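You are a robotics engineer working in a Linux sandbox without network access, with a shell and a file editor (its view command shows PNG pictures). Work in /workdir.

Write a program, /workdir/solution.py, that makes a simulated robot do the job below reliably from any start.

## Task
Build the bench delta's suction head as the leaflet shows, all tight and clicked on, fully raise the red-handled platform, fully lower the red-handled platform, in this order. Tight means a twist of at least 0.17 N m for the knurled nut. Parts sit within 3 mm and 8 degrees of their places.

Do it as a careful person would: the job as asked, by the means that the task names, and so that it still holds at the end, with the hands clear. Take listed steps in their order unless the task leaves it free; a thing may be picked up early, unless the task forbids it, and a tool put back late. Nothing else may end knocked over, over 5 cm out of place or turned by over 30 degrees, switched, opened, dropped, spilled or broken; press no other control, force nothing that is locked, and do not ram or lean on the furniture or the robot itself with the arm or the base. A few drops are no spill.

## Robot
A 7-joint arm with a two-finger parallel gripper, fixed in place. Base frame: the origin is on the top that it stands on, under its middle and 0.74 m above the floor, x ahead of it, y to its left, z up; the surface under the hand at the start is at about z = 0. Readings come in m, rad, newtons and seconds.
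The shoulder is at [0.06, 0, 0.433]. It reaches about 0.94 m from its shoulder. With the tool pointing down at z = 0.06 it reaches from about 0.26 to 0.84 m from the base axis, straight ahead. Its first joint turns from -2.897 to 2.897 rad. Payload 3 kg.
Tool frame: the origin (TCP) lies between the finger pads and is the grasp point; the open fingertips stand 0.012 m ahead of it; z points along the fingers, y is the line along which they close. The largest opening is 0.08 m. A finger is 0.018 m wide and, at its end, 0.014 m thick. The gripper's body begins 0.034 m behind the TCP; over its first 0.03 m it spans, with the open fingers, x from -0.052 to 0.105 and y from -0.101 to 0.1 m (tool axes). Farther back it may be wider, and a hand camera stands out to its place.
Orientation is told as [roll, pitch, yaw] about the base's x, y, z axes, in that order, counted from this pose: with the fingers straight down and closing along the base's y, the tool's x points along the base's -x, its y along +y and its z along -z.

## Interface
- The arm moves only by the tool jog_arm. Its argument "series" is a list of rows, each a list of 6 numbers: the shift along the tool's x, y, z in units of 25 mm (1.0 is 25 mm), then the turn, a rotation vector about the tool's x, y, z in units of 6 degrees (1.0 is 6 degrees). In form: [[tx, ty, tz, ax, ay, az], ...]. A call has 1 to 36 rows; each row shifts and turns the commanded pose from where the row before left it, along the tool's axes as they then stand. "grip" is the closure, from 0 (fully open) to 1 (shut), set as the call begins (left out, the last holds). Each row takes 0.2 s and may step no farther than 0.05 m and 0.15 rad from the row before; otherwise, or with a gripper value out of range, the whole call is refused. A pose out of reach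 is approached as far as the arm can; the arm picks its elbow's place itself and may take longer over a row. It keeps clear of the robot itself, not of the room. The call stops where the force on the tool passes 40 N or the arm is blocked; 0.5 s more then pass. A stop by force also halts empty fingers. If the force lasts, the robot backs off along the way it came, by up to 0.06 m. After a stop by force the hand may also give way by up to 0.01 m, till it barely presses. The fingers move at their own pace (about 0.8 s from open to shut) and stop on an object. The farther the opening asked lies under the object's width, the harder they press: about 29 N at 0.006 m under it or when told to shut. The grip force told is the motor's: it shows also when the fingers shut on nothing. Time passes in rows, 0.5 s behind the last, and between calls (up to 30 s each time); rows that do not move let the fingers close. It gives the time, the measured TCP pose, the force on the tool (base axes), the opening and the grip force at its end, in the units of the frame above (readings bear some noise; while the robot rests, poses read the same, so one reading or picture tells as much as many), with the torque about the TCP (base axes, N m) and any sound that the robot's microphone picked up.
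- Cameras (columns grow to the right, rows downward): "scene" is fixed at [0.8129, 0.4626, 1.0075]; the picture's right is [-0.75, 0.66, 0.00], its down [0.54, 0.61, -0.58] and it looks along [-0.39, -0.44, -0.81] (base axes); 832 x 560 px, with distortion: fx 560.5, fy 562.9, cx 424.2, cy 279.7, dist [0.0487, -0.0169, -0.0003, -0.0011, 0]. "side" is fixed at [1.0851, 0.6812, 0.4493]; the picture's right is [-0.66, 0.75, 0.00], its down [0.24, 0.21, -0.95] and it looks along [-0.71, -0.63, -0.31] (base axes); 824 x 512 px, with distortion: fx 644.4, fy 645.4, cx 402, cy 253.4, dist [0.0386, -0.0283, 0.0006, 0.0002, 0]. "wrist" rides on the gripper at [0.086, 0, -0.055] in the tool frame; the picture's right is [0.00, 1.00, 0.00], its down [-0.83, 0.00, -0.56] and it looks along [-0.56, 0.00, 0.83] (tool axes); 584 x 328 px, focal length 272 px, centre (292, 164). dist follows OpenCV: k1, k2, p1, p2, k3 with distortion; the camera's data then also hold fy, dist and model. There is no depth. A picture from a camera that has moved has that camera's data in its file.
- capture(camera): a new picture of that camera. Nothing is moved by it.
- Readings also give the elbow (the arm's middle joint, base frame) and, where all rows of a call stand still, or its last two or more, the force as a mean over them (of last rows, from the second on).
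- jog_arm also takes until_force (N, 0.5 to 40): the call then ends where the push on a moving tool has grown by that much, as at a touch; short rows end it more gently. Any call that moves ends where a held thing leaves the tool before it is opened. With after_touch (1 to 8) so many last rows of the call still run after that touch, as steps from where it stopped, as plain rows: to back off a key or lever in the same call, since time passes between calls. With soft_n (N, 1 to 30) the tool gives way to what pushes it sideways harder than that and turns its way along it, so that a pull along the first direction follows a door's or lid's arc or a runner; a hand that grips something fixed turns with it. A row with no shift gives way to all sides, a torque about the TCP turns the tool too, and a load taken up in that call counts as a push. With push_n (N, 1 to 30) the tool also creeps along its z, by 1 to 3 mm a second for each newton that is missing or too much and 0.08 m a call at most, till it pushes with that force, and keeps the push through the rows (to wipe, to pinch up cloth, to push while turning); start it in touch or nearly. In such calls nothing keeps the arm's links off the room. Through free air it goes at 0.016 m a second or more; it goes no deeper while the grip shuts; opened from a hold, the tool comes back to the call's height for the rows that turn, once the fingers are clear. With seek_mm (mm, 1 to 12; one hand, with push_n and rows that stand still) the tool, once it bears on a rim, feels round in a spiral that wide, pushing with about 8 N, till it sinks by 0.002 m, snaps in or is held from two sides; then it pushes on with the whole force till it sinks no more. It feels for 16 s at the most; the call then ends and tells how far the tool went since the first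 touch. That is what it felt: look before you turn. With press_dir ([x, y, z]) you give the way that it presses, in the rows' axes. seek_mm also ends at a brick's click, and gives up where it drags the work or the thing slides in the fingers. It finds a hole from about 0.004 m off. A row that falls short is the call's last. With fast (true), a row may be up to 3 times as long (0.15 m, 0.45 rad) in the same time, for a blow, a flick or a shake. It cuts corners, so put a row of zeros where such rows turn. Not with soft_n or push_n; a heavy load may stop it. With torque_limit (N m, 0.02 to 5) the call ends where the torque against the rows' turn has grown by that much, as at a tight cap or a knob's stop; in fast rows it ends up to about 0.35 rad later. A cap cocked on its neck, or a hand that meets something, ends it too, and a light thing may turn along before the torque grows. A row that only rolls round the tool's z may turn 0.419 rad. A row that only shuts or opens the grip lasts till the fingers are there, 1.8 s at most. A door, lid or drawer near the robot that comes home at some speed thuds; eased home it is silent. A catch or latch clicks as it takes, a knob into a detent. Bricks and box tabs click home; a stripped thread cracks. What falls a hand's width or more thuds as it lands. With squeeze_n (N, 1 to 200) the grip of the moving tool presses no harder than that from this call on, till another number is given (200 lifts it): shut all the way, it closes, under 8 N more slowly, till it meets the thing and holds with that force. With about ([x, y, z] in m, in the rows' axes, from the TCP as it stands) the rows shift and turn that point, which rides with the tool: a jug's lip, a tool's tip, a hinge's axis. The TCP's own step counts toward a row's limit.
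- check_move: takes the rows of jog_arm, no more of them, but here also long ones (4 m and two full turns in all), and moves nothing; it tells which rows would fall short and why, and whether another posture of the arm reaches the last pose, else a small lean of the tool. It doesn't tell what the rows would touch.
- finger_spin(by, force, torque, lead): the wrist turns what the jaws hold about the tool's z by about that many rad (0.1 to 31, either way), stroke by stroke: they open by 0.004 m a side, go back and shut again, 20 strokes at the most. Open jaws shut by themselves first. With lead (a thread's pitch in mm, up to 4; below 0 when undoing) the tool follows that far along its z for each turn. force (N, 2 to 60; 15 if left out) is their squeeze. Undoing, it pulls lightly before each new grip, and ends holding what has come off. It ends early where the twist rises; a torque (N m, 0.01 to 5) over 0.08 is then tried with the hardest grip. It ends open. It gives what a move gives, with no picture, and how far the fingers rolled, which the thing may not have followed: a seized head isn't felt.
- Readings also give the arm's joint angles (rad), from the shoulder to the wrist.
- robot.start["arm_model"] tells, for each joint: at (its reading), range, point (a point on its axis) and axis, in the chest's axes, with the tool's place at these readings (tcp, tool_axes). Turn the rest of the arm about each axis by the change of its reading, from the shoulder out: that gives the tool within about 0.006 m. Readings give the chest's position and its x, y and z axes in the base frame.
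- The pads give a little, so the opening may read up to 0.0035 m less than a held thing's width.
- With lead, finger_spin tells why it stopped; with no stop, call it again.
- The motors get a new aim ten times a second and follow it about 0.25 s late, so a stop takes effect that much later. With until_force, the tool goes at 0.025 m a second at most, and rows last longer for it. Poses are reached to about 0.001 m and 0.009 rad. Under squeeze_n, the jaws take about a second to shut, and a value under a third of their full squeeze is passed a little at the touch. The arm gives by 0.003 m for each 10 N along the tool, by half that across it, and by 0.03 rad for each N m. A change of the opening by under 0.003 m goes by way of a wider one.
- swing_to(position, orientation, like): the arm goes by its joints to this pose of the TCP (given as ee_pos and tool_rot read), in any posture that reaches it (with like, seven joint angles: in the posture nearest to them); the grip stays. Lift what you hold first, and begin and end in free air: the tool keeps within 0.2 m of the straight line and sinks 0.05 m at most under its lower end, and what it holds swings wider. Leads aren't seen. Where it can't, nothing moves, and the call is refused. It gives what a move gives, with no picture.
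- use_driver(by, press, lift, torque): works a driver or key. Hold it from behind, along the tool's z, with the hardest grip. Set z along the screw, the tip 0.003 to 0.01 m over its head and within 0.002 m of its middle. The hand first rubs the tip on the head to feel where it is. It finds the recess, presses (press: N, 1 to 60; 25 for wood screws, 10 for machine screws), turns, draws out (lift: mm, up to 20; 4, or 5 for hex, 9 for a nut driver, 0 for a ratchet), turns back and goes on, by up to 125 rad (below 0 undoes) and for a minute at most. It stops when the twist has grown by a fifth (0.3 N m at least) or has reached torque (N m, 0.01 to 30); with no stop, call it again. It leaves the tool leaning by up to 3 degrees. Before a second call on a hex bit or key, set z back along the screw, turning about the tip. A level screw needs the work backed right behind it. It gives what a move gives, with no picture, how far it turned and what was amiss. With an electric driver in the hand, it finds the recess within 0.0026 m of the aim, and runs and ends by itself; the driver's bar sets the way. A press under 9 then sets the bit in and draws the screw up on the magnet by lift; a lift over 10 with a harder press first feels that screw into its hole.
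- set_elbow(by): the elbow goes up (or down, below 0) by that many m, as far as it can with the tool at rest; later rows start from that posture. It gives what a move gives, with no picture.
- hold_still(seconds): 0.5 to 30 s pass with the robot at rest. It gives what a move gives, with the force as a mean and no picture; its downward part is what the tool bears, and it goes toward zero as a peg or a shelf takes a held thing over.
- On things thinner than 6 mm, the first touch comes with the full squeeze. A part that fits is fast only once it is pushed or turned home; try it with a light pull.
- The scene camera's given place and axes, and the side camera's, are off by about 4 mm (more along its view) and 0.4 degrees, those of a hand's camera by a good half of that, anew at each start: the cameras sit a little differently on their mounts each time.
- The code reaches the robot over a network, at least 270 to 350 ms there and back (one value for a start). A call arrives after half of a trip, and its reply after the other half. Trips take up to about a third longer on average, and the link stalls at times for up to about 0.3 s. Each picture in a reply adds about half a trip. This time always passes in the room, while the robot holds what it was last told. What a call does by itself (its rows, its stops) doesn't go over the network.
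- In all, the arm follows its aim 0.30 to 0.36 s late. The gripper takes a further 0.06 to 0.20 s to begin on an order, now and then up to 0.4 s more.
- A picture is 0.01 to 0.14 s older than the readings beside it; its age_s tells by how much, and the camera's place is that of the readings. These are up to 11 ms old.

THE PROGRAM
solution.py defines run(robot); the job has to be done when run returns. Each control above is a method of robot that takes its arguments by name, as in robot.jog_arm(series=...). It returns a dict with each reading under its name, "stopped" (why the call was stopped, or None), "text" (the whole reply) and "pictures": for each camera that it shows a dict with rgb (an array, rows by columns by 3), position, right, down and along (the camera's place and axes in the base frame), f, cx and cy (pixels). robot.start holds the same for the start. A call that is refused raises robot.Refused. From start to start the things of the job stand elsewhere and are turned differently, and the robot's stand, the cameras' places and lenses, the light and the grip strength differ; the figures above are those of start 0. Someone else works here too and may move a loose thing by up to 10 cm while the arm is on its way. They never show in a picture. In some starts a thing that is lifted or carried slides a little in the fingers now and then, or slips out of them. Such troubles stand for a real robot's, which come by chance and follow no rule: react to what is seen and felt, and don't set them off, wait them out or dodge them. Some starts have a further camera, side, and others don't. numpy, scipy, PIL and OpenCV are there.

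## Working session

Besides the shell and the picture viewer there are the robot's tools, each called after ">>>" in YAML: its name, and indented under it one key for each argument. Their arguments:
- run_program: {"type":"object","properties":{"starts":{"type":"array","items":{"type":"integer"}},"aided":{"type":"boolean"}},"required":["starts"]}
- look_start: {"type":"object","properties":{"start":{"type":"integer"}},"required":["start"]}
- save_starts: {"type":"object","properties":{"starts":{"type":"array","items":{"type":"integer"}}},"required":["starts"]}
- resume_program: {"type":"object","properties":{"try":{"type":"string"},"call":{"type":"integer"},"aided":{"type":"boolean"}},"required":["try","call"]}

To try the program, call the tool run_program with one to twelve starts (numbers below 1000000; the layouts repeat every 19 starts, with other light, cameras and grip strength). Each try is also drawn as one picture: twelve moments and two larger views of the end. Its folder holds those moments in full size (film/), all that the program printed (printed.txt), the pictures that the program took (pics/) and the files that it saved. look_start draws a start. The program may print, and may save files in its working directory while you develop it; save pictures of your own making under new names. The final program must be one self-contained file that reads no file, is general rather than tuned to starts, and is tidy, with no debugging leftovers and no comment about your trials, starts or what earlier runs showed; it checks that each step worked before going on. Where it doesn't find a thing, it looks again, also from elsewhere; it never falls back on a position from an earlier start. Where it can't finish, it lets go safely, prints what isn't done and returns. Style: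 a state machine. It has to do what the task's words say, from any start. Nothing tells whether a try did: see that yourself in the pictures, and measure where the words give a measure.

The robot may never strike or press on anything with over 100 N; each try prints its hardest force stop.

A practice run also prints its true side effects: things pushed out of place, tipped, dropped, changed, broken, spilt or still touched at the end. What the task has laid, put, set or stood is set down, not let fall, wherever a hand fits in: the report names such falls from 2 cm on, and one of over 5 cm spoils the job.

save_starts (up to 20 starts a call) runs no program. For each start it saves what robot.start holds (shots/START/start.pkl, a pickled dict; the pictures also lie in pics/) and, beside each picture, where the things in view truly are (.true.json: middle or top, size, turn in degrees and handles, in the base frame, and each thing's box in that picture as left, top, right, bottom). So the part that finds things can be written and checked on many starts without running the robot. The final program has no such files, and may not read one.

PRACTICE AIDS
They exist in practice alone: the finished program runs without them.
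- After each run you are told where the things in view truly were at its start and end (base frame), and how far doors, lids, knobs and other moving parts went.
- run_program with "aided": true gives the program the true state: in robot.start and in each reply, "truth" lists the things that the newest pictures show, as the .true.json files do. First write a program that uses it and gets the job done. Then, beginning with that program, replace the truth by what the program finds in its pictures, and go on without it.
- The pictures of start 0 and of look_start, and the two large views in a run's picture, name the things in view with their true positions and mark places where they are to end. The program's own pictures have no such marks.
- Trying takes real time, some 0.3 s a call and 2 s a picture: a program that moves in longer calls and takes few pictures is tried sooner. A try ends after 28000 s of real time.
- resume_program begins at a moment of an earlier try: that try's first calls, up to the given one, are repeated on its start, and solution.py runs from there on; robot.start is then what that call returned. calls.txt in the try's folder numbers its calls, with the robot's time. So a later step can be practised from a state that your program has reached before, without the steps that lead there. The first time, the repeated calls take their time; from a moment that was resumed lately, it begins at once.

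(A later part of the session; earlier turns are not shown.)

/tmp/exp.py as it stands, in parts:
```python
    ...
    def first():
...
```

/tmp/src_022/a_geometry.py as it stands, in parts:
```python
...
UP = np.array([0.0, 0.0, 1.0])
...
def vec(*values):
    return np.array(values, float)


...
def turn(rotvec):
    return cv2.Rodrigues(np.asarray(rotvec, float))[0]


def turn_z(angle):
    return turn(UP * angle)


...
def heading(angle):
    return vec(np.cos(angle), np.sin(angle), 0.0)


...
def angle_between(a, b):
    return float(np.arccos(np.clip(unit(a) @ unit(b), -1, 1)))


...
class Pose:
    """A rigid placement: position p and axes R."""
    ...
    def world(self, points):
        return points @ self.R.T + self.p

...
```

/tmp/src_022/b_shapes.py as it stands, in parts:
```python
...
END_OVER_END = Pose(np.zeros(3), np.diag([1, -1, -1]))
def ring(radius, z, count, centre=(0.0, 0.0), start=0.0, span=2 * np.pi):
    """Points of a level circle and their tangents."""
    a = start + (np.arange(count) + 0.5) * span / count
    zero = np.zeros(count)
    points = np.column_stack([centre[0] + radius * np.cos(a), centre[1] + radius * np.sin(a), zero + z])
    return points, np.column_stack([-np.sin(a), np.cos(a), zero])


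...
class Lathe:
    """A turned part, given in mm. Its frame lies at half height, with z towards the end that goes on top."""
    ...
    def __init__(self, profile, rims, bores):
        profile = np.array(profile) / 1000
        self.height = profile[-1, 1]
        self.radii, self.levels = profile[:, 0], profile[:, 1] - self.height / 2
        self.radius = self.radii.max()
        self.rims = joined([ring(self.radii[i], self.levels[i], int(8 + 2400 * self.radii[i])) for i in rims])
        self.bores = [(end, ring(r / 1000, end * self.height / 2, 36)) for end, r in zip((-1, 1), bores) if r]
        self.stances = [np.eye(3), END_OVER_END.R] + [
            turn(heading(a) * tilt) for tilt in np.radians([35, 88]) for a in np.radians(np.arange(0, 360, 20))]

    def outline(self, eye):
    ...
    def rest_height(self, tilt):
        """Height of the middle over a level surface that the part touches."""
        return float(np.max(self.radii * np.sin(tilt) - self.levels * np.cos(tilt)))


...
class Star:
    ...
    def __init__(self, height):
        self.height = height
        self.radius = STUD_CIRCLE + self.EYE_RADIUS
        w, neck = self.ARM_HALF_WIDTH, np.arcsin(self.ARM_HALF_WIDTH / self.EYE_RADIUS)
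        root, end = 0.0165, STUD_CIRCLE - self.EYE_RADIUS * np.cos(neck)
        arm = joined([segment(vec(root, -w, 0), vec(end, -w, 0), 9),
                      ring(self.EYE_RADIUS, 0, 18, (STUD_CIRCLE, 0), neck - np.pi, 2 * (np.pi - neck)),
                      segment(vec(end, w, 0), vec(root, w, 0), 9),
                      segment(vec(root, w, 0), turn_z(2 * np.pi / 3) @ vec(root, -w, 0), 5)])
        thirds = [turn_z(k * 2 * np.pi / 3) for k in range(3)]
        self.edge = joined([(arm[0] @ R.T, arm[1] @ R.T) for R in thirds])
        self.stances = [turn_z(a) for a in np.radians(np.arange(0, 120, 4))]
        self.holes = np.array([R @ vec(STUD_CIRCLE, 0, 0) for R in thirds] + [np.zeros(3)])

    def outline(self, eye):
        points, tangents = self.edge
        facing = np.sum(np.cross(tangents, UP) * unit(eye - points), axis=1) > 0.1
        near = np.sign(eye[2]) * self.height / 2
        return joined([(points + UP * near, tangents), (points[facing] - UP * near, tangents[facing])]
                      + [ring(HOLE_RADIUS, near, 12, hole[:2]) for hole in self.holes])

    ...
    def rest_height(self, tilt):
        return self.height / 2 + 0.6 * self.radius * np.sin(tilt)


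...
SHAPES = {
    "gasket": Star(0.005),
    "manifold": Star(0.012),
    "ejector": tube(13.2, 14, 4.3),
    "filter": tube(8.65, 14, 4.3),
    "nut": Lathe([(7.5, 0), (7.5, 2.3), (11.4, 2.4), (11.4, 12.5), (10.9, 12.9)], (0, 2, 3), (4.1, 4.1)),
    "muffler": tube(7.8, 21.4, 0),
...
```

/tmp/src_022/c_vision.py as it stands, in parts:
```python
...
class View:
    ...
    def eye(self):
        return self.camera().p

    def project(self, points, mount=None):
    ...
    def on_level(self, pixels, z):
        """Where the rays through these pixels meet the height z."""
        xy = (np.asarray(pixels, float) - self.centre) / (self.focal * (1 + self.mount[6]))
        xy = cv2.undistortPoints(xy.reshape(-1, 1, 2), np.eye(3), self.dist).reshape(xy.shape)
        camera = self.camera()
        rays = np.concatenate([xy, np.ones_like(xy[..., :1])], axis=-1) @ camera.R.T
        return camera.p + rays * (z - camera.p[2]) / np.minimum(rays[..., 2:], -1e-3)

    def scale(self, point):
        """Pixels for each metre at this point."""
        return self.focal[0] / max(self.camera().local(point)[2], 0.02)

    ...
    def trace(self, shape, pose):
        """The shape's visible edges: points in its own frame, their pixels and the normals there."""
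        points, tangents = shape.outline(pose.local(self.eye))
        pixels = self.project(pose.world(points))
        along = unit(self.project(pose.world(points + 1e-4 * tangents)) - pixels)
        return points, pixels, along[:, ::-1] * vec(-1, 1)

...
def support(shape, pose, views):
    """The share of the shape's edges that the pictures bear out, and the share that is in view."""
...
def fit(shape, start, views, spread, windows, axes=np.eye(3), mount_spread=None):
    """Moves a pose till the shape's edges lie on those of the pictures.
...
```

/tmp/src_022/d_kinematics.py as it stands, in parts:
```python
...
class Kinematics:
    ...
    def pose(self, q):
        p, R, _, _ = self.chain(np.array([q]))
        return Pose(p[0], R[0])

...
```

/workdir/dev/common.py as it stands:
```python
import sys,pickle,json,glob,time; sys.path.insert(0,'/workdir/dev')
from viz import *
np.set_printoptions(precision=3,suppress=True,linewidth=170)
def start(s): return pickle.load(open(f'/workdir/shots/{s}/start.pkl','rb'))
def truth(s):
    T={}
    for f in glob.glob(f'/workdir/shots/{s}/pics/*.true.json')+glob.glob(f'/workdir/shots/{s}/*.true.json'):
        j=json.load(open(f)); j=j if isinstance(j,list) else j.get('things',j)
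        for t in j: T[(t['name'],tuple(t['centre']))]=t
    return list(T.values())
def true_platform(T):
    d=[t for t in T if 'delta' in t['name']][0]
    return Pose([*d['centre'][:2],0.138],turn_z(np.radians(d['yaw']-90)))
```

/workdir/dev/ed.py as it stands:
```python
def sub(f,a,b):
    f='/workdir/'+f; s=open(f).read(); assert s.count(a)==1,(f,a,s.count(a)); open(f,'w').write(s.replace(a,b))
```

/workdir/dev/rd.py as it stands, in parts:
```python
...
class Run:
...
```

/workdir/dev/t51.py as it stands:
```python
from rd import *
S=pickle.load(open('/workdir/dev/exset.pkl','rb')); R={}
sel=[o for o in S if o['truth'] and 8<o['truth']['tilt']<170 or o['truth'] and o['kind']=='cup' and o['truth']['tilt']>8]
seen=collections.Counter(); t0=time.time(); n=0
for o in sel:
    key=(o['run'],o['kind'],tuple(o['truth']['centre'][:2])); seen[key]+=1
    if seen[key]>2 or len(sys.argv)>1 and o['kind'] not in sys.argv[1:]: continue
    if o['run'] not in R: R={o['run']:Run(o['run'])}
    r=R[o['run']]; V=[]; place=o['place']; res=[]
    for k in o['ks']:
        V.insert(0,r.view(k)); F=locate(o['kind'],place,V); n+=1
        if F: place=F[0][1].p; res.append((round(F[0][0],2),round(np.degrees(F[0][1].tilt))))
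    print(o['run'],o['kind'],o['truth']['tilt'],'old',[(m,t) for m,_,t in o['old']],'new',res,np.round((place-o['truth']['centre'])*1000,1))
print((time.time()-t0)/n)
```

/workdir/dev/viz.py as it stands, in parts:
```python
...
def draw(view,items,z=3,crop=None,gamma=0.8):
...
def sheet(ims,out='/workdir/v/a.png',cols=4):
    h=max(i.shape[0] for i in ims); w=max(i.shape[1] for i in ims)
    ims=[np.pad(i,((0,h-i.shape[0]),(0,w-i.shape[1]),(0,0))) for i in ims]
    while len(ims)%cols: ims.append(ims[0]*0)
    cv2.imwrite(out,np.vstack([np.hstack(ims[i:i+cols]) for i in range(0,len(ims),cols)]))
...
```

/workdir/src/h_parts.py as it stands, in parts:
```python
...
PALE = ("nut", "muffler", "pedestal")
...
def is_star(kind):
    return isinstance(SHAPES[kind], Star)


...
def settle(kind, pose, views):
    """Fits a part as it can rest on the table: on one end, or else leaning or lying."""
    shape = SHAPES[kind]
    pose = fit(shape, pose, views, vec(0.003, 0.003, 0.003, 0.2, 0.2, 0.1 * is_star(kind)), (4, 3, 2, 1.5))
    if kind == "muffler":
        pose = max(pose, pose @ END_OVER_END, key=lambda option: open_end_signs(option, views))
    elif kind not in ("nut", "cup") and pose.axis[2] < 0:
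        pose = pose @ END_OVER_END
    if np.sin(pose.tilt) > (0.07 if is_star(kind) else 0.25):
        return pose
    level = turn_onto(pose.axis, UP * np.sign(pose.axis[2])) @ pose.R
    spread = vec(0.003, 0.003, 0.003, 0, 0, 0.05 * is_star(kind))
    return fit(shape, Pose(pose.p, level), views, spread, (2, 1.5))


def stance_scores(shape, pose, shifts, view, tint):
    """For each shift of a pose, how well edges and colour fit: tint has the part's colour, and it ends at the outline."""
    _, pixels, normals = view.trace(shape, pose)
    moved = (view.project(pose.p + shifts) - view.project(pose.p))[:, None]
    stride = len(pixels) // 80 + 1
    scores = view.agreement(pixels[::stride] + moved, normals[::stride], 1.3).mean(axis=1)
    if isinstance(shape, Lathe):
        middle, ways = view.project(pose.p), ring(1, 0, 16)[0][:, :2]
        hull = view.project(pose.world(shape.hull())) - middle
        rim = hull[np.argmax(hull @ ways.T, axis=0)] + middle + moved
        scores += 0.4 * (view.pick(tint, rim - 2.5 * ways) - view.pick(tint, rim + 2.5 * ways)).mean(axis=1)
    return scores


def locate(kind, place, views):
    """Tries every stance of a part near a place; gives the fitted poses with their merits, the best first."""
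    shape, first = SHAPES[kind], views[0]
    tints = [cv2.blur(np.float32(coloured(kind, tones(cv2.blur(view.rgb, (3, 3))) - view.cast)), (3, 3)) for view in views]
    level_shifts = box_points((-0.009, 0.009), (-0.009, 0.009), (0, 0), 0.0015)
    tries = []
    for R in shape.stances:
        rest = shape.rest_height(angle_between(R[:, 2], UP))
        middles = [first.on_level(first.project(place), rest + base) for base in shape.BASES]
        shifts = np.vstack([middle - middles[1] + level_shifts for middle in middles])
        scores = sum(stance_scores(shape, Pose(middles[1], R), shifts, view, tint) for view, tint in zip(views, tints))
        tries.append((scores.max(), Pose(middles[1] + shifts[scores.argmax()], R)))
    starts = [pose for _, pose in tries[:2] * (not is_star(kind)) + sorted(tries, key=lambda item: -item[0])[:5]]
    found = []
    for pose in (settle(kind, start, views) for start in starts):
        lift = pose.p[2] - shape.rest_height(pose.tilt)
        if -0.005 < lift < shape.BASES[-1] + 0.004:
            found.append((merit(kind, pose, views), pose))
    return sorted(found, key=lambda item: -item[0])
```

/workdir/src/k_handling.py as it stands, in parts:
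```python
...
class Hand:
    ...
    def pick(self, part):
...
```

View /workdir/v/a.png

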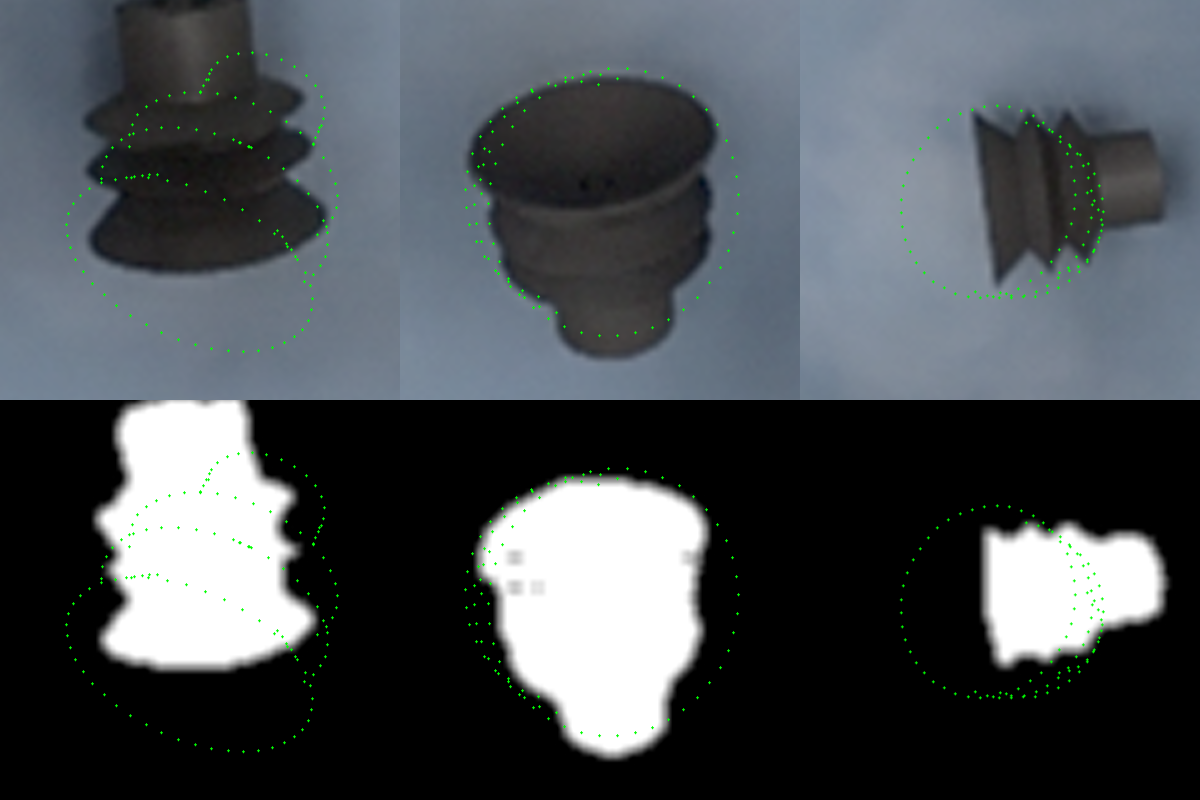

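```bash
cd /workdir; sed -i 's/^V=\[r.view(k) for k in (109,107)\]; true=.*/V=[r.view(k) for k in (111,109,107)]; true=max((settle(kind,Pose(vec(.0908,.3772,.0122),turn(heading(a)*np.radians(83))),V) for a in np.radians(np.arange(0,360,10))),key=lambda p:merit(kind,p,V))/' dev/t52.py; python dev/t52.py
```

```text
0.579694581249296 [0.0909 0.3772 0.0126] [0.9938 0.0301 0.1068]
true score [array([0.4275])] [array([0.347])]
0.54 [0.0893 0.3766 0.0141] 0 84 -> 0.41 [0.0893 0.3765 0.015 ] 84
0.46 [0.0938 0.3747 0.016 ] 35 107 -> 0.3 [0.0945 0.3759 0.0148] 103
0.45 [0.0922 0.3745 0.024 ] 35 97 -> 0.32 [0.0921 0.3737 0.0242] 97
0.45 [0.0922 0.3655 0.024 ] 35 95 -> 0.31 [0.0918 0.3666 0.0224] 91
0.42 [0.0848 0.3747 0.016 ] 35 50 -> 0.41 [0.0854 0.376  0.0159] 51
0.42 [0.0848 0.3747 0.016 ] 35 55 -> 0.39 [0.0854 0.3744 0.0153] 52
0.41 [0.0922 0.373  0.024 ] 35 113 -> 0.38 [0.0924 0.3745 0.0241] 113
0.41 [0.0953 0.3687 0.016 ] 35 105 -> 0.34 [0.0933 0.3691 0.0153] 97
0.653341236392812 [0.0909 0.3772 0.0126] [0.994  0.0319 0.105 ]
true score [array([0.6518]), array([0.809]), array([0.3961])] [array([0.4768]), array([0.5423]), array([0.3155])]
1.07 [0.0952 0.3726 0.016 ] 35 118 -> 0.31 [0.0956 0.3734 0.0157] 117
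1.03 [0.0914 0.3771 0.0141] 180 96 -> 0.26 [0.0921 0.3774 0.0147] 96
1.03 [0.0952 0.3741 0.016 ] 35 113 -> 0.3 [0.0959 0.3742 0.016 ] 118
1.01 [0.0952 0.3786 0.016 ] 35 119 -> 0.3 [0.0963 0.3776 0.0152] 120
0.99 [0.0884 0.3771 0.0141] 0 84 -> 0.28 [0.0888 0.377  0.0143] 84
0.95 [0.0952 0.3801 0.016 ] 35 115 -> 0.28 [0.0958 0.3802 0.016 ] 118
0.89 [0.0922 0.3681 0.016 ] 35 105 -> 0.2 [0.0933 0.3688 0.0163] 110
0.86 [0.0929 0.3756 0.0142] 88 9 -> 0.39 [0.0915 0.3761 0.0131] 6
```

View /workdir/v/a.png

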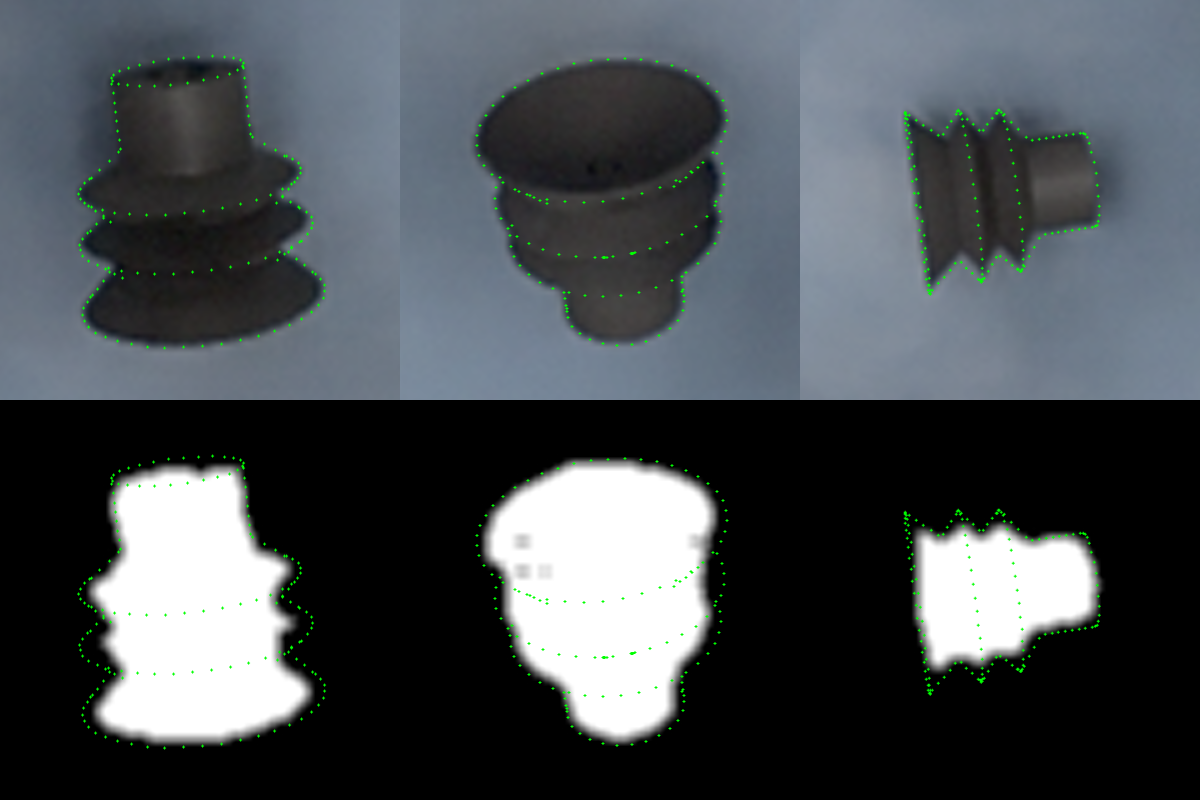

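```bash
cd /workdir; cat > /tmp/e5.py <<'E'
import sys; sys.path.insert(0,'/workdir/dev')
from ed import sub
H='src/h_parts.py'
sub(H,'''how well edges and colour fit: tint has the part's colour, and it ends at the outline."""''','''how well the edges fit and how much of the part's colour (tint) it covers."""''')
sub(H,'''        middle, ways = view.project(pose.p), ring(1, 0, 16)[0][:, :2]
        hull = view.project(pose.world(shape.hull())) - middle
        rim = hull[np.argmax(hull @ ways.T, axis=0)] + middle + moved
        scores += 0.4 * (view.pick(tint, rim - 2.5 * ways) - view.pick(tint, rim + 2.5 * ways)).mean(axis=1)
''','''        cell = 0.22 * shape.radius * view.scale(pose.p)
        cells = np.round(view.project(pose.world(shape.hull())) / cell * 16).astype(np.int32)
        corner = cells.min(axis=0) // 16
        covered = cv2.fillConvexPoly(np.zeros((24, 24), np.uint8), cv2.convexHull(cells - 16 * corner), 1, shift=4)
        inside = (np.argwhere(covered)[:, ::-1] + corner) * cell
        scores += 0.008 * (2 * view.pick(tint, inside + moved) - 1).sum(axis=1)
''')
sub(H,'''    tries = []
    for R in shape.stances:
        rest = shape.rest_height(angle_between(R[:, 2], UP))
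        middles = [first.on_level(first.project(place), rest + base) for base in shape.BASES]
        shifts = np.vstack([middle - middles[1] + level_shifts for middle in middles])
        scores = sum(stance_scores(shape, Pose(middles[1], R), shifts, view, tint) for view, tint in zip(views, tints))
        tries.append((scores.max(), Pose(middles[1] + shifts[scores.argmax()], R)))
    starts = [pose for _, pose in tries[:2] * (not is_star(kind)) + sorted(tries, key=lambda item: -item[0])[:5]]
''','''    starts = []
    for family in shape.stances:
        rest = shape.rest_height(angle_between(family[0][:, 2], UP))
        middles = [first.on_level(first.project(place), rest + base) for base in shape.BASES]
        shifts = np.vstack([middle - middles[1] + level_shifts for middle in middles])
        scores = np.array([sum(stance_scores(shape, Pose(middles[1], R), shifts, view, tint)
                               for view, tint in zip(views, tints)) for R in family])
        starts += [Pose(middles[1] + shifts[scores[i].argmax()], family[i]) for i in np.argsort(-scores.max(axis=1))[:3]]
''')
sub(H,'''0.2, 0.2, 0.1 * is_star(kind)), (4, 3, 2, 1.5))''','''0.2, 0.2, 0.1 * is_star(kind)), (4, 4, 3, 3, 2, 1.5))''')
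B='src/b_shapes.py'
sub(B,'''        self.stances = [np.eye(3), END_OVER_END.R] + [
            turn(heading(a) * tilt) for tilt in np.radians([35, 88]) for a in np.radians(np.arange(0, 360, 20))]
''','''        self.stances = [[np.eye(3), END_OVER_END.R]] + [      # standing, leaning and lying
            [turn(heading(a) * np.radians(tilt)) for a in np.radians(np.arange(0, 360, step))]
            for tilt, step in ((35, 20), (86, 10))]
''')
sub(B,'''[turn_z(a) for a in np.radians(np.arange(0, 120, 4))]''','''[[turn_z(a) for a in np.radians(np.arange(0, 120, 4))]]''')
E
python /tmp/e5.py; python dev/t51.py
```

```text
018_start21 filter 90 old [(0.47, 0), (0.77, 89), (0.75, 89), (0.74, 88)] new [(0.67, 89), (0.78, 89), (0.75, 89), (0.74, 88)] [ 0.   0.3 -0.2]
018_start21 filter 90 old [(0.56, 30), (0.77, 90), (0.75, 89), (0.73, 88)] new [(0.71, 90), (0.78, 89), (0.75, 90), (0.73, 88)] [ 0.   0.3 -0. ]
018_start24 filter 90 old [(0.56, 88), (0.58, 89), (0.58, 88), (0.59, 89)] new [(0.82, 90), (0.76, 90), (0.76, 90), (0.78, 90)] [-0.2  0.1 -0.8]
018_start24 filter 90 old [(0.54, 17), (0.56, 88), (0.6, 85), (0.27, 88)] new [(0.77, 89), (0.79, 90), (0.76, 90), (0.56, 90)] [-0.1  0.1 -0.7]
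018_start25 nut 46 old [(0.58, 43), (0.56, 44), (0.62, 44), (0.66, 44)] new [(0.41, 82), (0.35, 82), (0.2, 15), (0.2, 83)] [-10.7 -12.2  -1.2]
018_start26 filter 90 old [(0.59, 20), (0.52, 34), (0.49, 88), (0.51, 84)] new [(0.83, 88), (0.77, 90), (0.8, 90), (0.78, 90)] [-0.3 -0.3 -0.1]
018_start28 ejector 90 old [(0.56, 86), (0.61, 85), (0.6, 85), (0.61, 87)] new [(0.74, 90), (0.76, 89), (0.77, 89), (0.76, 89)] [-0.6 -0.4 -0.8]
018_start34 manifold 10 old [(0.93, 8), (0.8, 8)] new [(0.93, 8), (0.89, 9)] [  1.6 -13.5  -2.7]
018_start37 nut 15 old [(0.87, 15), (0.64, 0), (0.68, 16), (0.81, 15)] new [(0.83, 0), (0.64, 0), (0.66, 0), (0.81, 15)] [-0.  -0.2 -0.2]
022_start21 filter 90 old [(0.55, 18), (0.75, 89), (0.73, 89), (0.71, 89)] new [(0.71, 86), (0.75, 89), (0.74, 89), (0.72, 90)] [-0.   0.1 -0.2]
022_start24 filter 90 old [(0.55, 21), (0.57, 88), (0.56, 87), (0.57, 85)] new [(0.81, 90), (0.79, 89), (0.79, 89), (0.74, 90)] [ 0.   0.3 -0.5]
022_start24 filter 90 old [(0.82, 90), (0.79, 90), (0.8, 89), (0.41, 0)] new [(0.82, 90), (0.79, 90), (0.8, 89), (0.75, 90)] [-0.5 -0.  -0.6]
022_start24 filter 90 old [(0.55, 33), (0.82, 90), (0.82, 90), (0.8, 90)] new [(0.83, 90), (0.82, 90), (0.82, 89), (0.8, 89)] [-0.4 -0.  -0.3]
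022_start24 cup 84 old [(0.42, 0), (0.65, 84), (0.63, 84), (0.28, 180)] new [(0.58, 83), (0.65, 84), (0.63, 84), (0.63, 84)] [ 0.6 -0.4 -0.8]
022_start24 cup 84 old [(0.38, 0)] new [(0.53, 84)] [ 0.1 -1.2  2.9]
022_start25 nut 46 old [(0.65, 47), (0.75, 45), (0.72, 45), (0.74, 45)] new [(0.43, 78), (0.22, 38), (0.21, 39), (0.21, 91)] [-22.3 -12.1   0.3]
022_start25 muffler 92 old [(0.78, 40), (0.76, 97), (0.7, 95), (0.69, 95)] new [(0.79, 40), (0.76, 98), (0.71, 94), (0.69, 94)] [0.5 0.1 0. ]
022_start25 muffler 92 old [(0.78, 98), (0.8, 97), (0.79, 97), (0.7, 94)] new [(0.79, 39), (0.79, 97), (0.79, 97), (0.72, 96)] [-0.2  0.6 -0.2]
022_start25 muffler 92 old [(0.79, 33), (0.7, 93), (0.7, 93), (0.73, 92)] new [(0.78, 32), (0.7, 93), (0.7, 93), (0.73, 92)] [-0.1  0.5 -0.1]
022_start26 filter 90 old [(0.57, 21), (0.53, 89), (0.52, 88), (0.52, 85)] new [(0.79, 88), (0.75, 88), (0.78, 89), (0.78, 90)] [-0.4 -0.3 -0.2]
022_start26 cup 180 old [(0.82, 180), (0.79, 180), (0.78, 180), (0.78, 180)] new [(0.82, 180), (0.79, 180), (0.79, 180), (0.78, 180)] [ 0.2  0.3 -0.2]
022_start26 cup 84 old [(0.41, 0), (0.56, 82), (0.31, 41)] new [(0.58, 84), (0.66, 84), (0.64, 84)] [ 0.5  0.3 -0.1]
022_start26 cup 84 old [(0.38, 30)] new [(0.63, 84)] [0.3 0.5 0. ]
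022_start30 nut 46 old [(0.55, 36), (0.63, 48), (0.7, 48), (0.69, 47)] new [(0.49, 81), (0.45, 80), (0.69, 48), (0.68, 47)] [-0.5 -0.1 -0.1]
022_start30 nut 46 old [(0.63, 49), (0.65, 48), (0.7, 45), (0.7, 45)] new [(0.62, 50), (0.45, 16), (0.7, 45), (0.7, 45)] [-0.5 -0.2 -0.2]
022_start33 cup 84 old [(0.45, 0), (0.68, 83), (0.69, 83), (0.71, 84)] new [(0.64, 84), (0.7, 83), (0.72, 84), (0.72, 84)] [-0.4 -0.1  0.2]
022_start34 manifold 10 old [(0.93, 8), (0.8, 8)] new [(0.93, 8), (0.89, 10)] [  1.6 -13.3  -3.1]
022_start37 nut 16 old [(0.87, 16), (0.64, 0), (0.66, 0), (0.8, 15)] new [(0.85, 16), (0.65, 0), (0.67, 0), (0.8, 15)] [ 0.3 -0.2 -0.4]
023_start24 filter 90 old [(0.56, 23), (0.6, 90), (0.58, 90), (0.58, 89)] new [(0.76, 89), (0.79, 88), (0.76, 89), (0.76, 89)] [-0.1  0.3 -0.4]
023_start24 cup 84 old [(0.56, 84), (0.65, 85), (0.6, 84), (0.62, 84)] new [(0.57, 84), (0.65, 85), (0.62, 84), (0.63, 83)] [ 0.  -0.5 -0.2]
023_start24 cup 84 old [(0.41, 0), (0.59, 82), (0.31, 36)] new [(0.58, 84), (0.66, 84), (0.65, 84)] [-0.   0.1 -0.3]
023_start25 nut 46 old [(0.64, 49), (0.65, 44), (0.62, 45), (0.68, 45)] new [(0.4, 85), (0.24, 82), (0.19, 90), (0.23, 84)] [-11.4 -16.6  -3.1]
023_start25 nut 90 old [(0.55, 51), (0.45, 84), (0.46, 37), (0.45, 89)] new [(0.55, 50), (0.51, 92), (0.53, 92), (0.6, 91)] [-0.2  0.1 -0.3]
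023_start30 nut 46 old [(0.65, 47), (0.62, 48), (0.67, 46), (0.68, 45)] new [(0.64, 52), (0.42, 17), (0.31, 0), (0.31, 77)] [-3.5 -5.3 -1.2]
023_start35 filter 32 old [(0.88, 31), (0.76, 30), (0.75, 33), (0.75, 32)] new [(0.88, 33), (0.76, 30), (0.74, 32), (0.75, 32)] [-0.8 -0.2 -0.9]
023_start37 nut 31 old [(0.76, 28), (0.68, 29), (0.73, 29), (0.74, 30)] new [(0.76, 28), (0.69, 29), (0.73, 29), (0.74, 29)] [-0.2  0.6 -1.3]
1.8179565072059631
```

```bash
cd /workdir; cat > /tmp/e6.py <<'E'
import sys; sys.path.insert(0,'/workdir/dev')
from ed import sub
H='src/h_parts.py'
sub(H,'''def stance_scores(shape, pose, shifts, view, tint):''','''def stance_scores(kind, pose, shifts, view, tint):''')
sub(H,'''    _, pixels, normals = view.trace(shape, pose)
    moved =''','''    shape = SHAPES[kind]
    _, pixels, normals = view.trace(shape, pose)
    moved =''')
sub(H,'''    if isinstance(shape, Lathe):
        cell''','''    if not (is_star(kind) or kind in PALE):
        cell''')
sub(H,'sum(stance_scores(shape, ','sum(stance_scores(kind, ')
E
python /tmp/e6.py; cat > dev/t53.py <<'E'
from rd import *
import b_shapes
cases=[]
for name,place,ks in (('023_start25',(.274,.469,.011),(54,50,47,45)),('023_start30',(.4775,.26,.011),(32,30,28,26)),('023_start37',(.491,.18,.01),(33,31,29,27)),('023_start25',(.273,.466,.011),(32,29,26,24))):
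    r=Run(name); V=[r.view(k) for k in ks]; p=locate('nut',vec(*place),V)[0][1]; cases.append((p,V))
def shape(rb,hb,R,H=12.9): return Lathe([(rb, 0), (rb, hb), (R, hb+.1), (R, H-.4), (R-.5, H)], (0, 2, 3), (4.1, 4.1))
for rb,hb in ((7.5,2.3),(7.5,3),(7.5,3.7),(8,3),(8,3.7),(8,4.4),(8.5,3),(8.5,3.7),(8.5,4.4),(7,3.7)):
    s=shape(rb,hb,11.4); print(rb,hb,[round(support(s,fit(s,p,V,vec(.003,.003,.003,.2,.2,0),(3,2,1.5)),V)[0],2) for p,V in cases])
s=shape(8,3.7,11.4); ims=[]
for p,V in cases[:1]:
    for sh in (SHAPES['nut'],s):
        q=fit(sh,p,V,vec(.003,.003,.003,.2,.2,0),(3,2,1.5))
        for v in V: ims.append(draw(v,[(sh,q)],z=7,crop=(400,400),gamma=0.8))
sheet(ims,cols=4)
E
python dev/t53.py
```

```text
7.5 2.3 [0.6, 0.68, 0.74, 0.69]
7.5 3 [0.65, 0.69, 0.76, 0.69]
7.5 3.7 [0.6, 0.65, 0.76, 0.66]
8 3 [0.65, 0.7, 0.76, 0.7]
8 3.7 [0.61, 0.65, 0.76, 0.67]
8 4.4 [0.56, 0.62, 0.73, 0.61]
8.5 3 [0.66, 0.69, 0.75, 0.7]
8.5 3.7 [0.63, 0.65, 0.75, 0.67]
8.5 4.4 [0.57, 0.61, 0.71, 0.61]
7 3.7 [0.55, 0.64, 0.76, 0.66]
```

View /workdir/v/a.png

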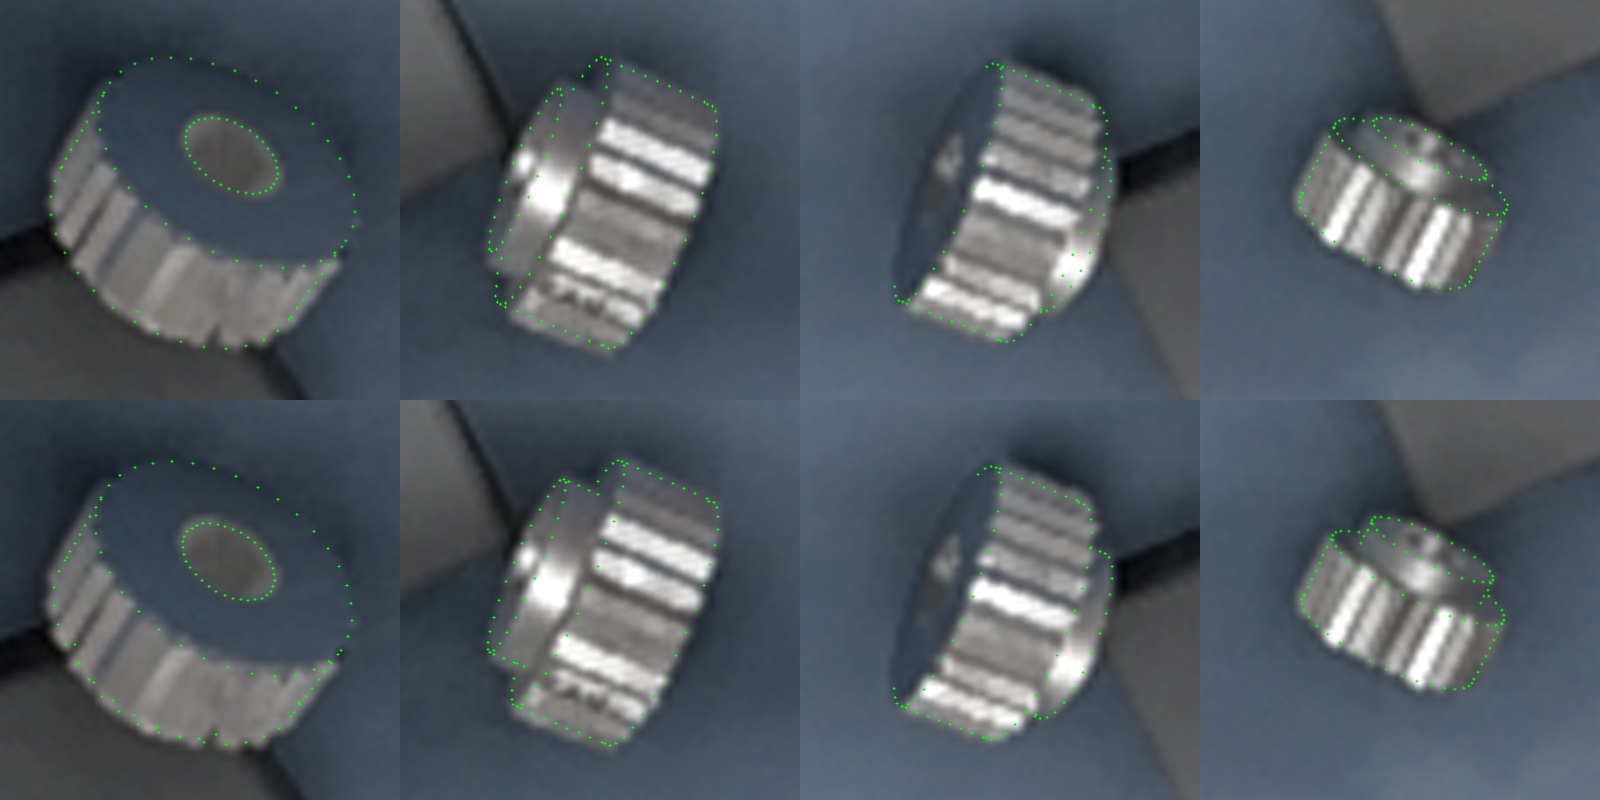

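```bash
cd /workdir; sed -i 's/Lathe(\[(7.5, 0), (7.5, 2.3), (11.4, 2.4),/Lathe([(8, 0), (8, 3), (11.4, 3.1),/' src/b_shapes.py; cat > dev/t54.py <<'E'
from rd import *
S=pickle.load(open('/workdir/dev/exset.pkl','rb')); R={}
import random; random.seed(1)
mode=sys.argv[1]
if mode=='real': sel=[o for o in S if o['truth'] and o['truth']['tilt']<=8 and o['run']>'022']; sel=[o for o in sel if o['kind'] in('nut','muffler') or random.random()<0.35]
else: sel=[o for o in S if not o['truth'] and o['run']>'022' and (len(o['old'])>1 or random.random()<0.08)]
print(len(sel)); err=[]
for o in sel:
    if o['run'] not in R: R={o['run']:Run(o['run'])}
    r=R[o['run']]; V=[r.view(k) for k in o['ks'][::-1]]; F=locate(o['kind'],o['place'],V)
    m,p=F[0] if F else (0,Pose(o['place'])); om,op,ot=o['old'][-1]
    if mode=='real':
        err.append((p.p-op)*1000)
        if abs(m-om)>0.06 or np.abs(p.p-op).max()>0.0006 or p.tilt>0.01: print(o['run'],o['kind'],len(V),om,ot,'->',round(m,2),round(np.degrees(p.tilt)),np.round((p.p-op)*1000,1))
    elif m>0.42: print(o['run'],o['kind'],len(V),om,ot,'->',round(m,2),round(np.degrees(p.tilt)),p.p,o['picked'],[round(x,2) for k in PALE if k!=o['kind'] and o['kind'] in PALE for x,_ in locate(k,p.p,V)[:1]])
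if err: print(np.mean(err,0),np.std(err,0))
E
export OMP_NUM_THREADS=1 OPENBLAS_NUM_THREADS=1; (timeout 560 python dev/t54.py real > /tmp/real.txt &  timeout 560 python dev/t54.py false > /tmp/false.txt; wait); cat /tmp/real.txt /tmp/false.txt
```

```text
93
022_start21 nut 1 0.28 33 -> 0.44 75 [ 2.1 -4.4  1.1]
022_start26 cup 1 0.18 0 -> 0.28 48 [11.4  9.2  1.2]
022_start28 nut 1 0.17 82 -> 0.13 83 [0.3 1.5 8.4]
022_start28 nut 1 0.32 81 -> 0.3 83 [ 2.3 -1.6 -7.8]
022_start28 nut 1 0.11 89 -> 0.25 76 [ 9.9 -7.9  3.9]
022_start37 nut 1 0.23 83 -> 0.25 84 [ 0.1 -1.  -3.6]
[ 0.2445 -0.0106  0.0203] [1.5759 1.3635 1.3235]
211
022_start25 nut 4 0.43 18 -> 0.43 0 [0.6801 0.2744 0.0154] False [0.38, 0.5]
022_start28 nut 4 0.43 24 -> 0.42 23 [ 0.3369 -0.4281  0.0139] False [0.38, 0.46]
022_start28 nut 4 0.44 45 -> 0.44 44 [ 0.3528 -0.1536  0.0162] False [0.5, 0.38]
022_start28 nut 4 0.36 32 -> 0.43 180 [ 0.3528 -0.2115  0.0115] False [0.37, 0.28]
022_start28 nut 1 0.34 0 -> 0.46 51 [-0.0614 -0.3288  0.0171] False [0.57, 0.44]
022_start28 nut 2 0.34 35 -> 0.43 85 [ 0.1596 -0.2049  0.0137] False [0.28, 0.26]
022_start28 nut 1 0.29 80 -> 0.45 84 [-0.1412 -0.3324  0.0199] False [0.29, 0.29]
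022_start28 nut 2 0.35 78 -> 0.43 82 [-0.0736 -0.5116  0.019 ] False [0.25, 0.28]
022_start28 nut 2 0.35 87 -> 0.48 87 [-0.0881 -0.4566  0.0084] False [0.37, 0.33]
022_start30 nut 4 0.44 29 -> 0.44 29 [ 0.6787 -0.2371  0.0169] False [0.34, 0.46]
022_start30 nut 4 0.41 180 -> 0.43 180 [0.6108 0.0292 0.0126] False [0.38, 0.32]
022_start30 nut 1 0.14 105 -> 0.45 79 [0.624  0.0235 0.0201] False [0.73, 0.54]
022_start30 nut 2 0.33 33 -> 0.53 23 [0.5346 0.0478 0.0066] False [0.5, 0.3]
022_start30 nut 4 0.4 47 -> 0.43 44 [0.5824 0.0616 0.0191] False [0.45, 0.31]
022_start30 nut 4 0.42 47 -> 0.43 180 [0.5874 0.0529 0.0123] False [0.44, 0.31]
022_start30 nut 4 0.45 30 -> 0.42 29 [ 0.7684 -0.1369  0.0165] True [0.36, 0.42]
022_start30 nut 3 0.41 90 -> 0.43 93 [ 0.4775 -0.596   0.0155] False [0.36, 0.34]
022_start30 nut 1 0.55 36 -> 0.58 36 [ 0.4641 -0.7107  0.0098] False [0.43, 0.56]
022_start30 nut 2 0.38 95 -> 0.47 86 [ 0.4777 -0.5808  0.0074] False [0.5, 0.33]
022_start30 nut 2 0.36 87 -> 0.42 31 [ 0.4511 -0.5678  0.0195] False [0.35, 0.23]
022_start30 nut 2 0.34 80 -> 0.43 91 [ 0.3136 -0.5389  0.0133] False [0.47, 0.36]
022_start30 nut 2 0.35 89 -> 0.45 15 [ 0.531  -0.615   0.0139] False [0.38, 0.31]
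022_start30 nut 1 0.61 94 -> 0.57 93 [ 0.2896 -0.5868  0.0121] False [0.59, 0.61]
022_start30 nut 2 0.36 99 -> 0.42 52 [ 0.6182 -0.6581  0.0134] False [0.25, 0.25]
022_start37 nut 1 0.16 79 -> 0.46 83 [ 0.4667 -0.1477  0.0161] False [0.6, 0.33]
022_start37 nut 4 0.41 43 -> 0.43 49 [ 0.4556 -0.1535  0.0166] False [0.53, 0.41]
022_start37 nut 2 0.37 70 -> 0.43 79 [ 0.3873 -0.284   0.0079] False [0.12, 0.11]
022_start37 nut 1 0.35 85 -> 0.63 87 [ 0.0406 -0.2418  0.0189] False [0.5, 0.59]
022_start37 nut 1 0.37 84 -> 0.46 35 [-0.0926 -0.5162  0.0096] False [0.15, 0.1]
022_start37 nut 1 0.29 86 -> 0.53 87 [ 0.005  -0.2761  0.0192] False [0.48, 0.34]
```

```bash
cd /workdir; grep -n '"nut": Lathe' src/b_shapes.py; sed -n '/^def relief/,/^def colour_share/p' src/h_parts.py; sed -n '/    def go_over/,/    def check_grasp/p' src/k_handling.py; python dev/t51.py nut muffler
```

```text
172:    "nut": Lathe([(8, 0), (8, 3), (11.4, 3.1), (11.4, 12.5), (10.9, 12.9)], (0, 2, 3), (4.1, 4.1)),
def relief(tone, own, cell):
    """Heights for a picture laid onto the table: bare table, mat, peg or something taller.

    The cells marked own belong to a part that is left out; they take the height of the ground nearby.
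    """
    table = is_table(tone) & ~coloured("ejector", tone)
    light = (tone - median_tones(tone, int(0.07 / cell)))[..., 0]
    flat_grey = (np.abs(tone[..., 2]) < 0.08) & (np.abs(tone[..., 1] - 0.1) < 0.3) & (light < 0.25) & (light > -0.6)
    mat = opened(~table & flat_grey, disc(0.004 / cell))
    mat = closed(cv2.dilate(np.uint8(mat), disc(1)), disc(0.016 / cell))
    height = np.where(mat, MAT_HEIGHT, 0.0)
    for blob in blobs(opened(~table & ~flat_grey & ~own, np.ones((2, 2), np.uint8))):
        small = len(blob) * cell ** 2 < 1e-4
        height[blob[:, 1], blob[:, 0]] = PEG_HEIGHT if small else LOOSE_HEIGHT - 0.004
    return np.maximum(height, PEG_HEIGHT * cv2.dilate(np.uint8(height == PEG_HEIGHT), disc(1)))


def colour_share(kind, pose, views):
    def go_over(self, part):
        """Goes over the best grasp. Where the pictures show room for none, the fingers are left to feel for it."""
        bench, place = self.bench, part.pose.p
        try:
            ground = bench.ground(place, part.views + bench.overviews, part)
            return self.arm.take_up(self.grasp_options(part, ground), bench.terrain())
        except NoWay:
            ground = bench.terrain(place, 0.2, 0.002, floor=bench.level)
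            return self.arm.take_up(self.grasp_options(part, ground), bench.terrain())

    def pick(self, part):
        arm, kind = self.arm, part.kind
        tool, width, opening = self.go_over(part)
        arm.grip(opening)
        if arm.pose.p[2] - tool.p[2] > 0.06:
            arm.feel(tool.shifted(UP * 0.05), 6, 0.01)
        view = arm.look()
        pose = fit(part.shape, part.pose, [view], vec(0.002, 0.002, 0, 0, 0, 0.02 * is_star(kind)), (4, 3, 2, 1.5))
        note("hover", round(merit(kind, pose, [view]), 2), np.round((pose.p - part.pose.p) * 1000, 1), "lean", round(np.degrees(angle_between(tool.axis, -UP))), "opening", round(opening - width, 3), "tips", round(tool.p[2] - tip_depth(tool.R), 4))  #dev
        if merit(kind, pose, [view]) < 0.3:
            self.bench.note_parts(view)
            raise Gone(f"the {kind} is no longer where it was")
        grasp = tool.inverse() @ part.pose
        tool = pose @ grasp.inverse()
        self.misses.append(tool)
        above = tool.shifted(UP * (part.shape.height + 0.004))
        if arm.feel(above) > 0.006:
            raise Trouble("the hand met something on its way down")
        arm.reach(above)
        if arm.feel(tool, 4, 0.003) > 0.003 and tip_height(arm.pose) > part.highest_grip - 0.001:
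            raise Trouble("the fingers met something beside the part")
        if arm.stopped:
            arm.shift(UP * 0.001)
        grasp = grasp.shifted(-tool.local(arm.pose.p) * vec(1, 0, 1))
        arm.grip(0)
        if not 0.55 * width < arm.gap < width + 0.002:
            arm.grip(opening)
            raise Gone(f"the fingers did not close on the {kind}")
        self.misses.pop()
        self.hold(kind, grasp)
        self.bench.forget(part.pose.p, part.shape.radius)
        arm.shift(UP * 0.025, 0.006)

    def check_grasp(self, view):
018_start25 nut 46 old [(0.58, 43), (0.56, 44), (0.62, 44), (0.66, 44)] new [(0.61, 52), (0.61, 44), (0.65, 44), (0.68, 44)] [-0.2  0.1 -1. ]
018_start37 nut 15 old [(0.87, 15), (0.64, 0), (0.68, 16), (0.81, 15)] new [(0.83, 0), (0.65, 0), (0.66, 0), (0.82, 15)] [-0.1 -0.2 -0.2]
022_start25 nut 46 old [(0.65, 47), (0.75, 45), (0.72, 45), (0.74, 45)] new [(0.67, 50), (0.75, 49), (0.72, 45), (0.74, 45)] [-0.5  0.3 -0.5]
022_start25 muffler 92 old [(0.78, 40), (0.76, 97), (0.7, 95), (0.69, 95)] new [(0.79, 40), (0.76, 98), (0.71, 94), (0.69, 94)] [0.5 0.1 0. ]
022_start25 muffler 92 old [(0.78, 98), (0.8, 97), (0.79, 97), (0.7, 94)] new [(0.79, 39), (0.79, 97), (0.79, 97), (0.72, 96)] [-0.2  0.6 -0.2]
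022_start25 muffler 92 old [(0.79, 33), (0.7, 93), (0.7, 93), (0.73, 92)] new [(0.78, 42), (0.7, 93), (0.7, 93), (0.73, 92)] [-0.1  0.5 -0.1]
022_start30 nut 46 old [(0.55, 36), (0.63, 48), (0.7, 48), (0.69, 47)] new [(0.67, 47), (0.64, 48), (0.69, 46), (0.69, 47)] [-0.5 -0.3 -0.2]
022_start30 nut 46 old [(0.63, 49), (0.65, 48), (0.7, 45), (0.7, 45)] new [(0.66, 46), (0.66, 48), (0.71, 45), (0.73, 45)] [-0.5 -0.2 -0.3]
022_start37 nut 16 old [(0.87, 16), (0.64, 0), (0.66, 0), (0.8, 15)] new [(0.85, 16), (0.64, 0), (0.67, 0), (0.81, 15)] [ 0.2 -0.2 -0.4]
023_start25 nut 46 old [(0.64, 49), (0.65, 44), (0.62, 45), (0.68, 45)] new [(0.67, 51), (0.66, 44), (0.63, 45), (0.69, 45)] [-0.5  0.  -0.5]
023_start25 nut 90 old [(0.55, 51), (0.45, 84), (0.46, 37), (0.45, 89)] new [(0.54, 51), (0.63, 90), (0.61, 91), (0.65, 91)] [-0.3  0.2 -0.2]
023_start30 nut 46 old [(0.65, 47), (0.62, 48), (0.67, 46), (0.68, 45)] new [(0.68, 51), (0.62, 49), (0.69, 46), (0.69, 45)] [-0.6 -0.1 -0.8]
023_start37 nut 31 old [(0.76, 28), (0.68, 29), (0.73, 29), (0.74, 30)] new [(0.76, 28), (0.7, 28), (0.74, 29), (0.75, 29)] [-0.2  0.6 -1.4]
1.5775360465049744
```

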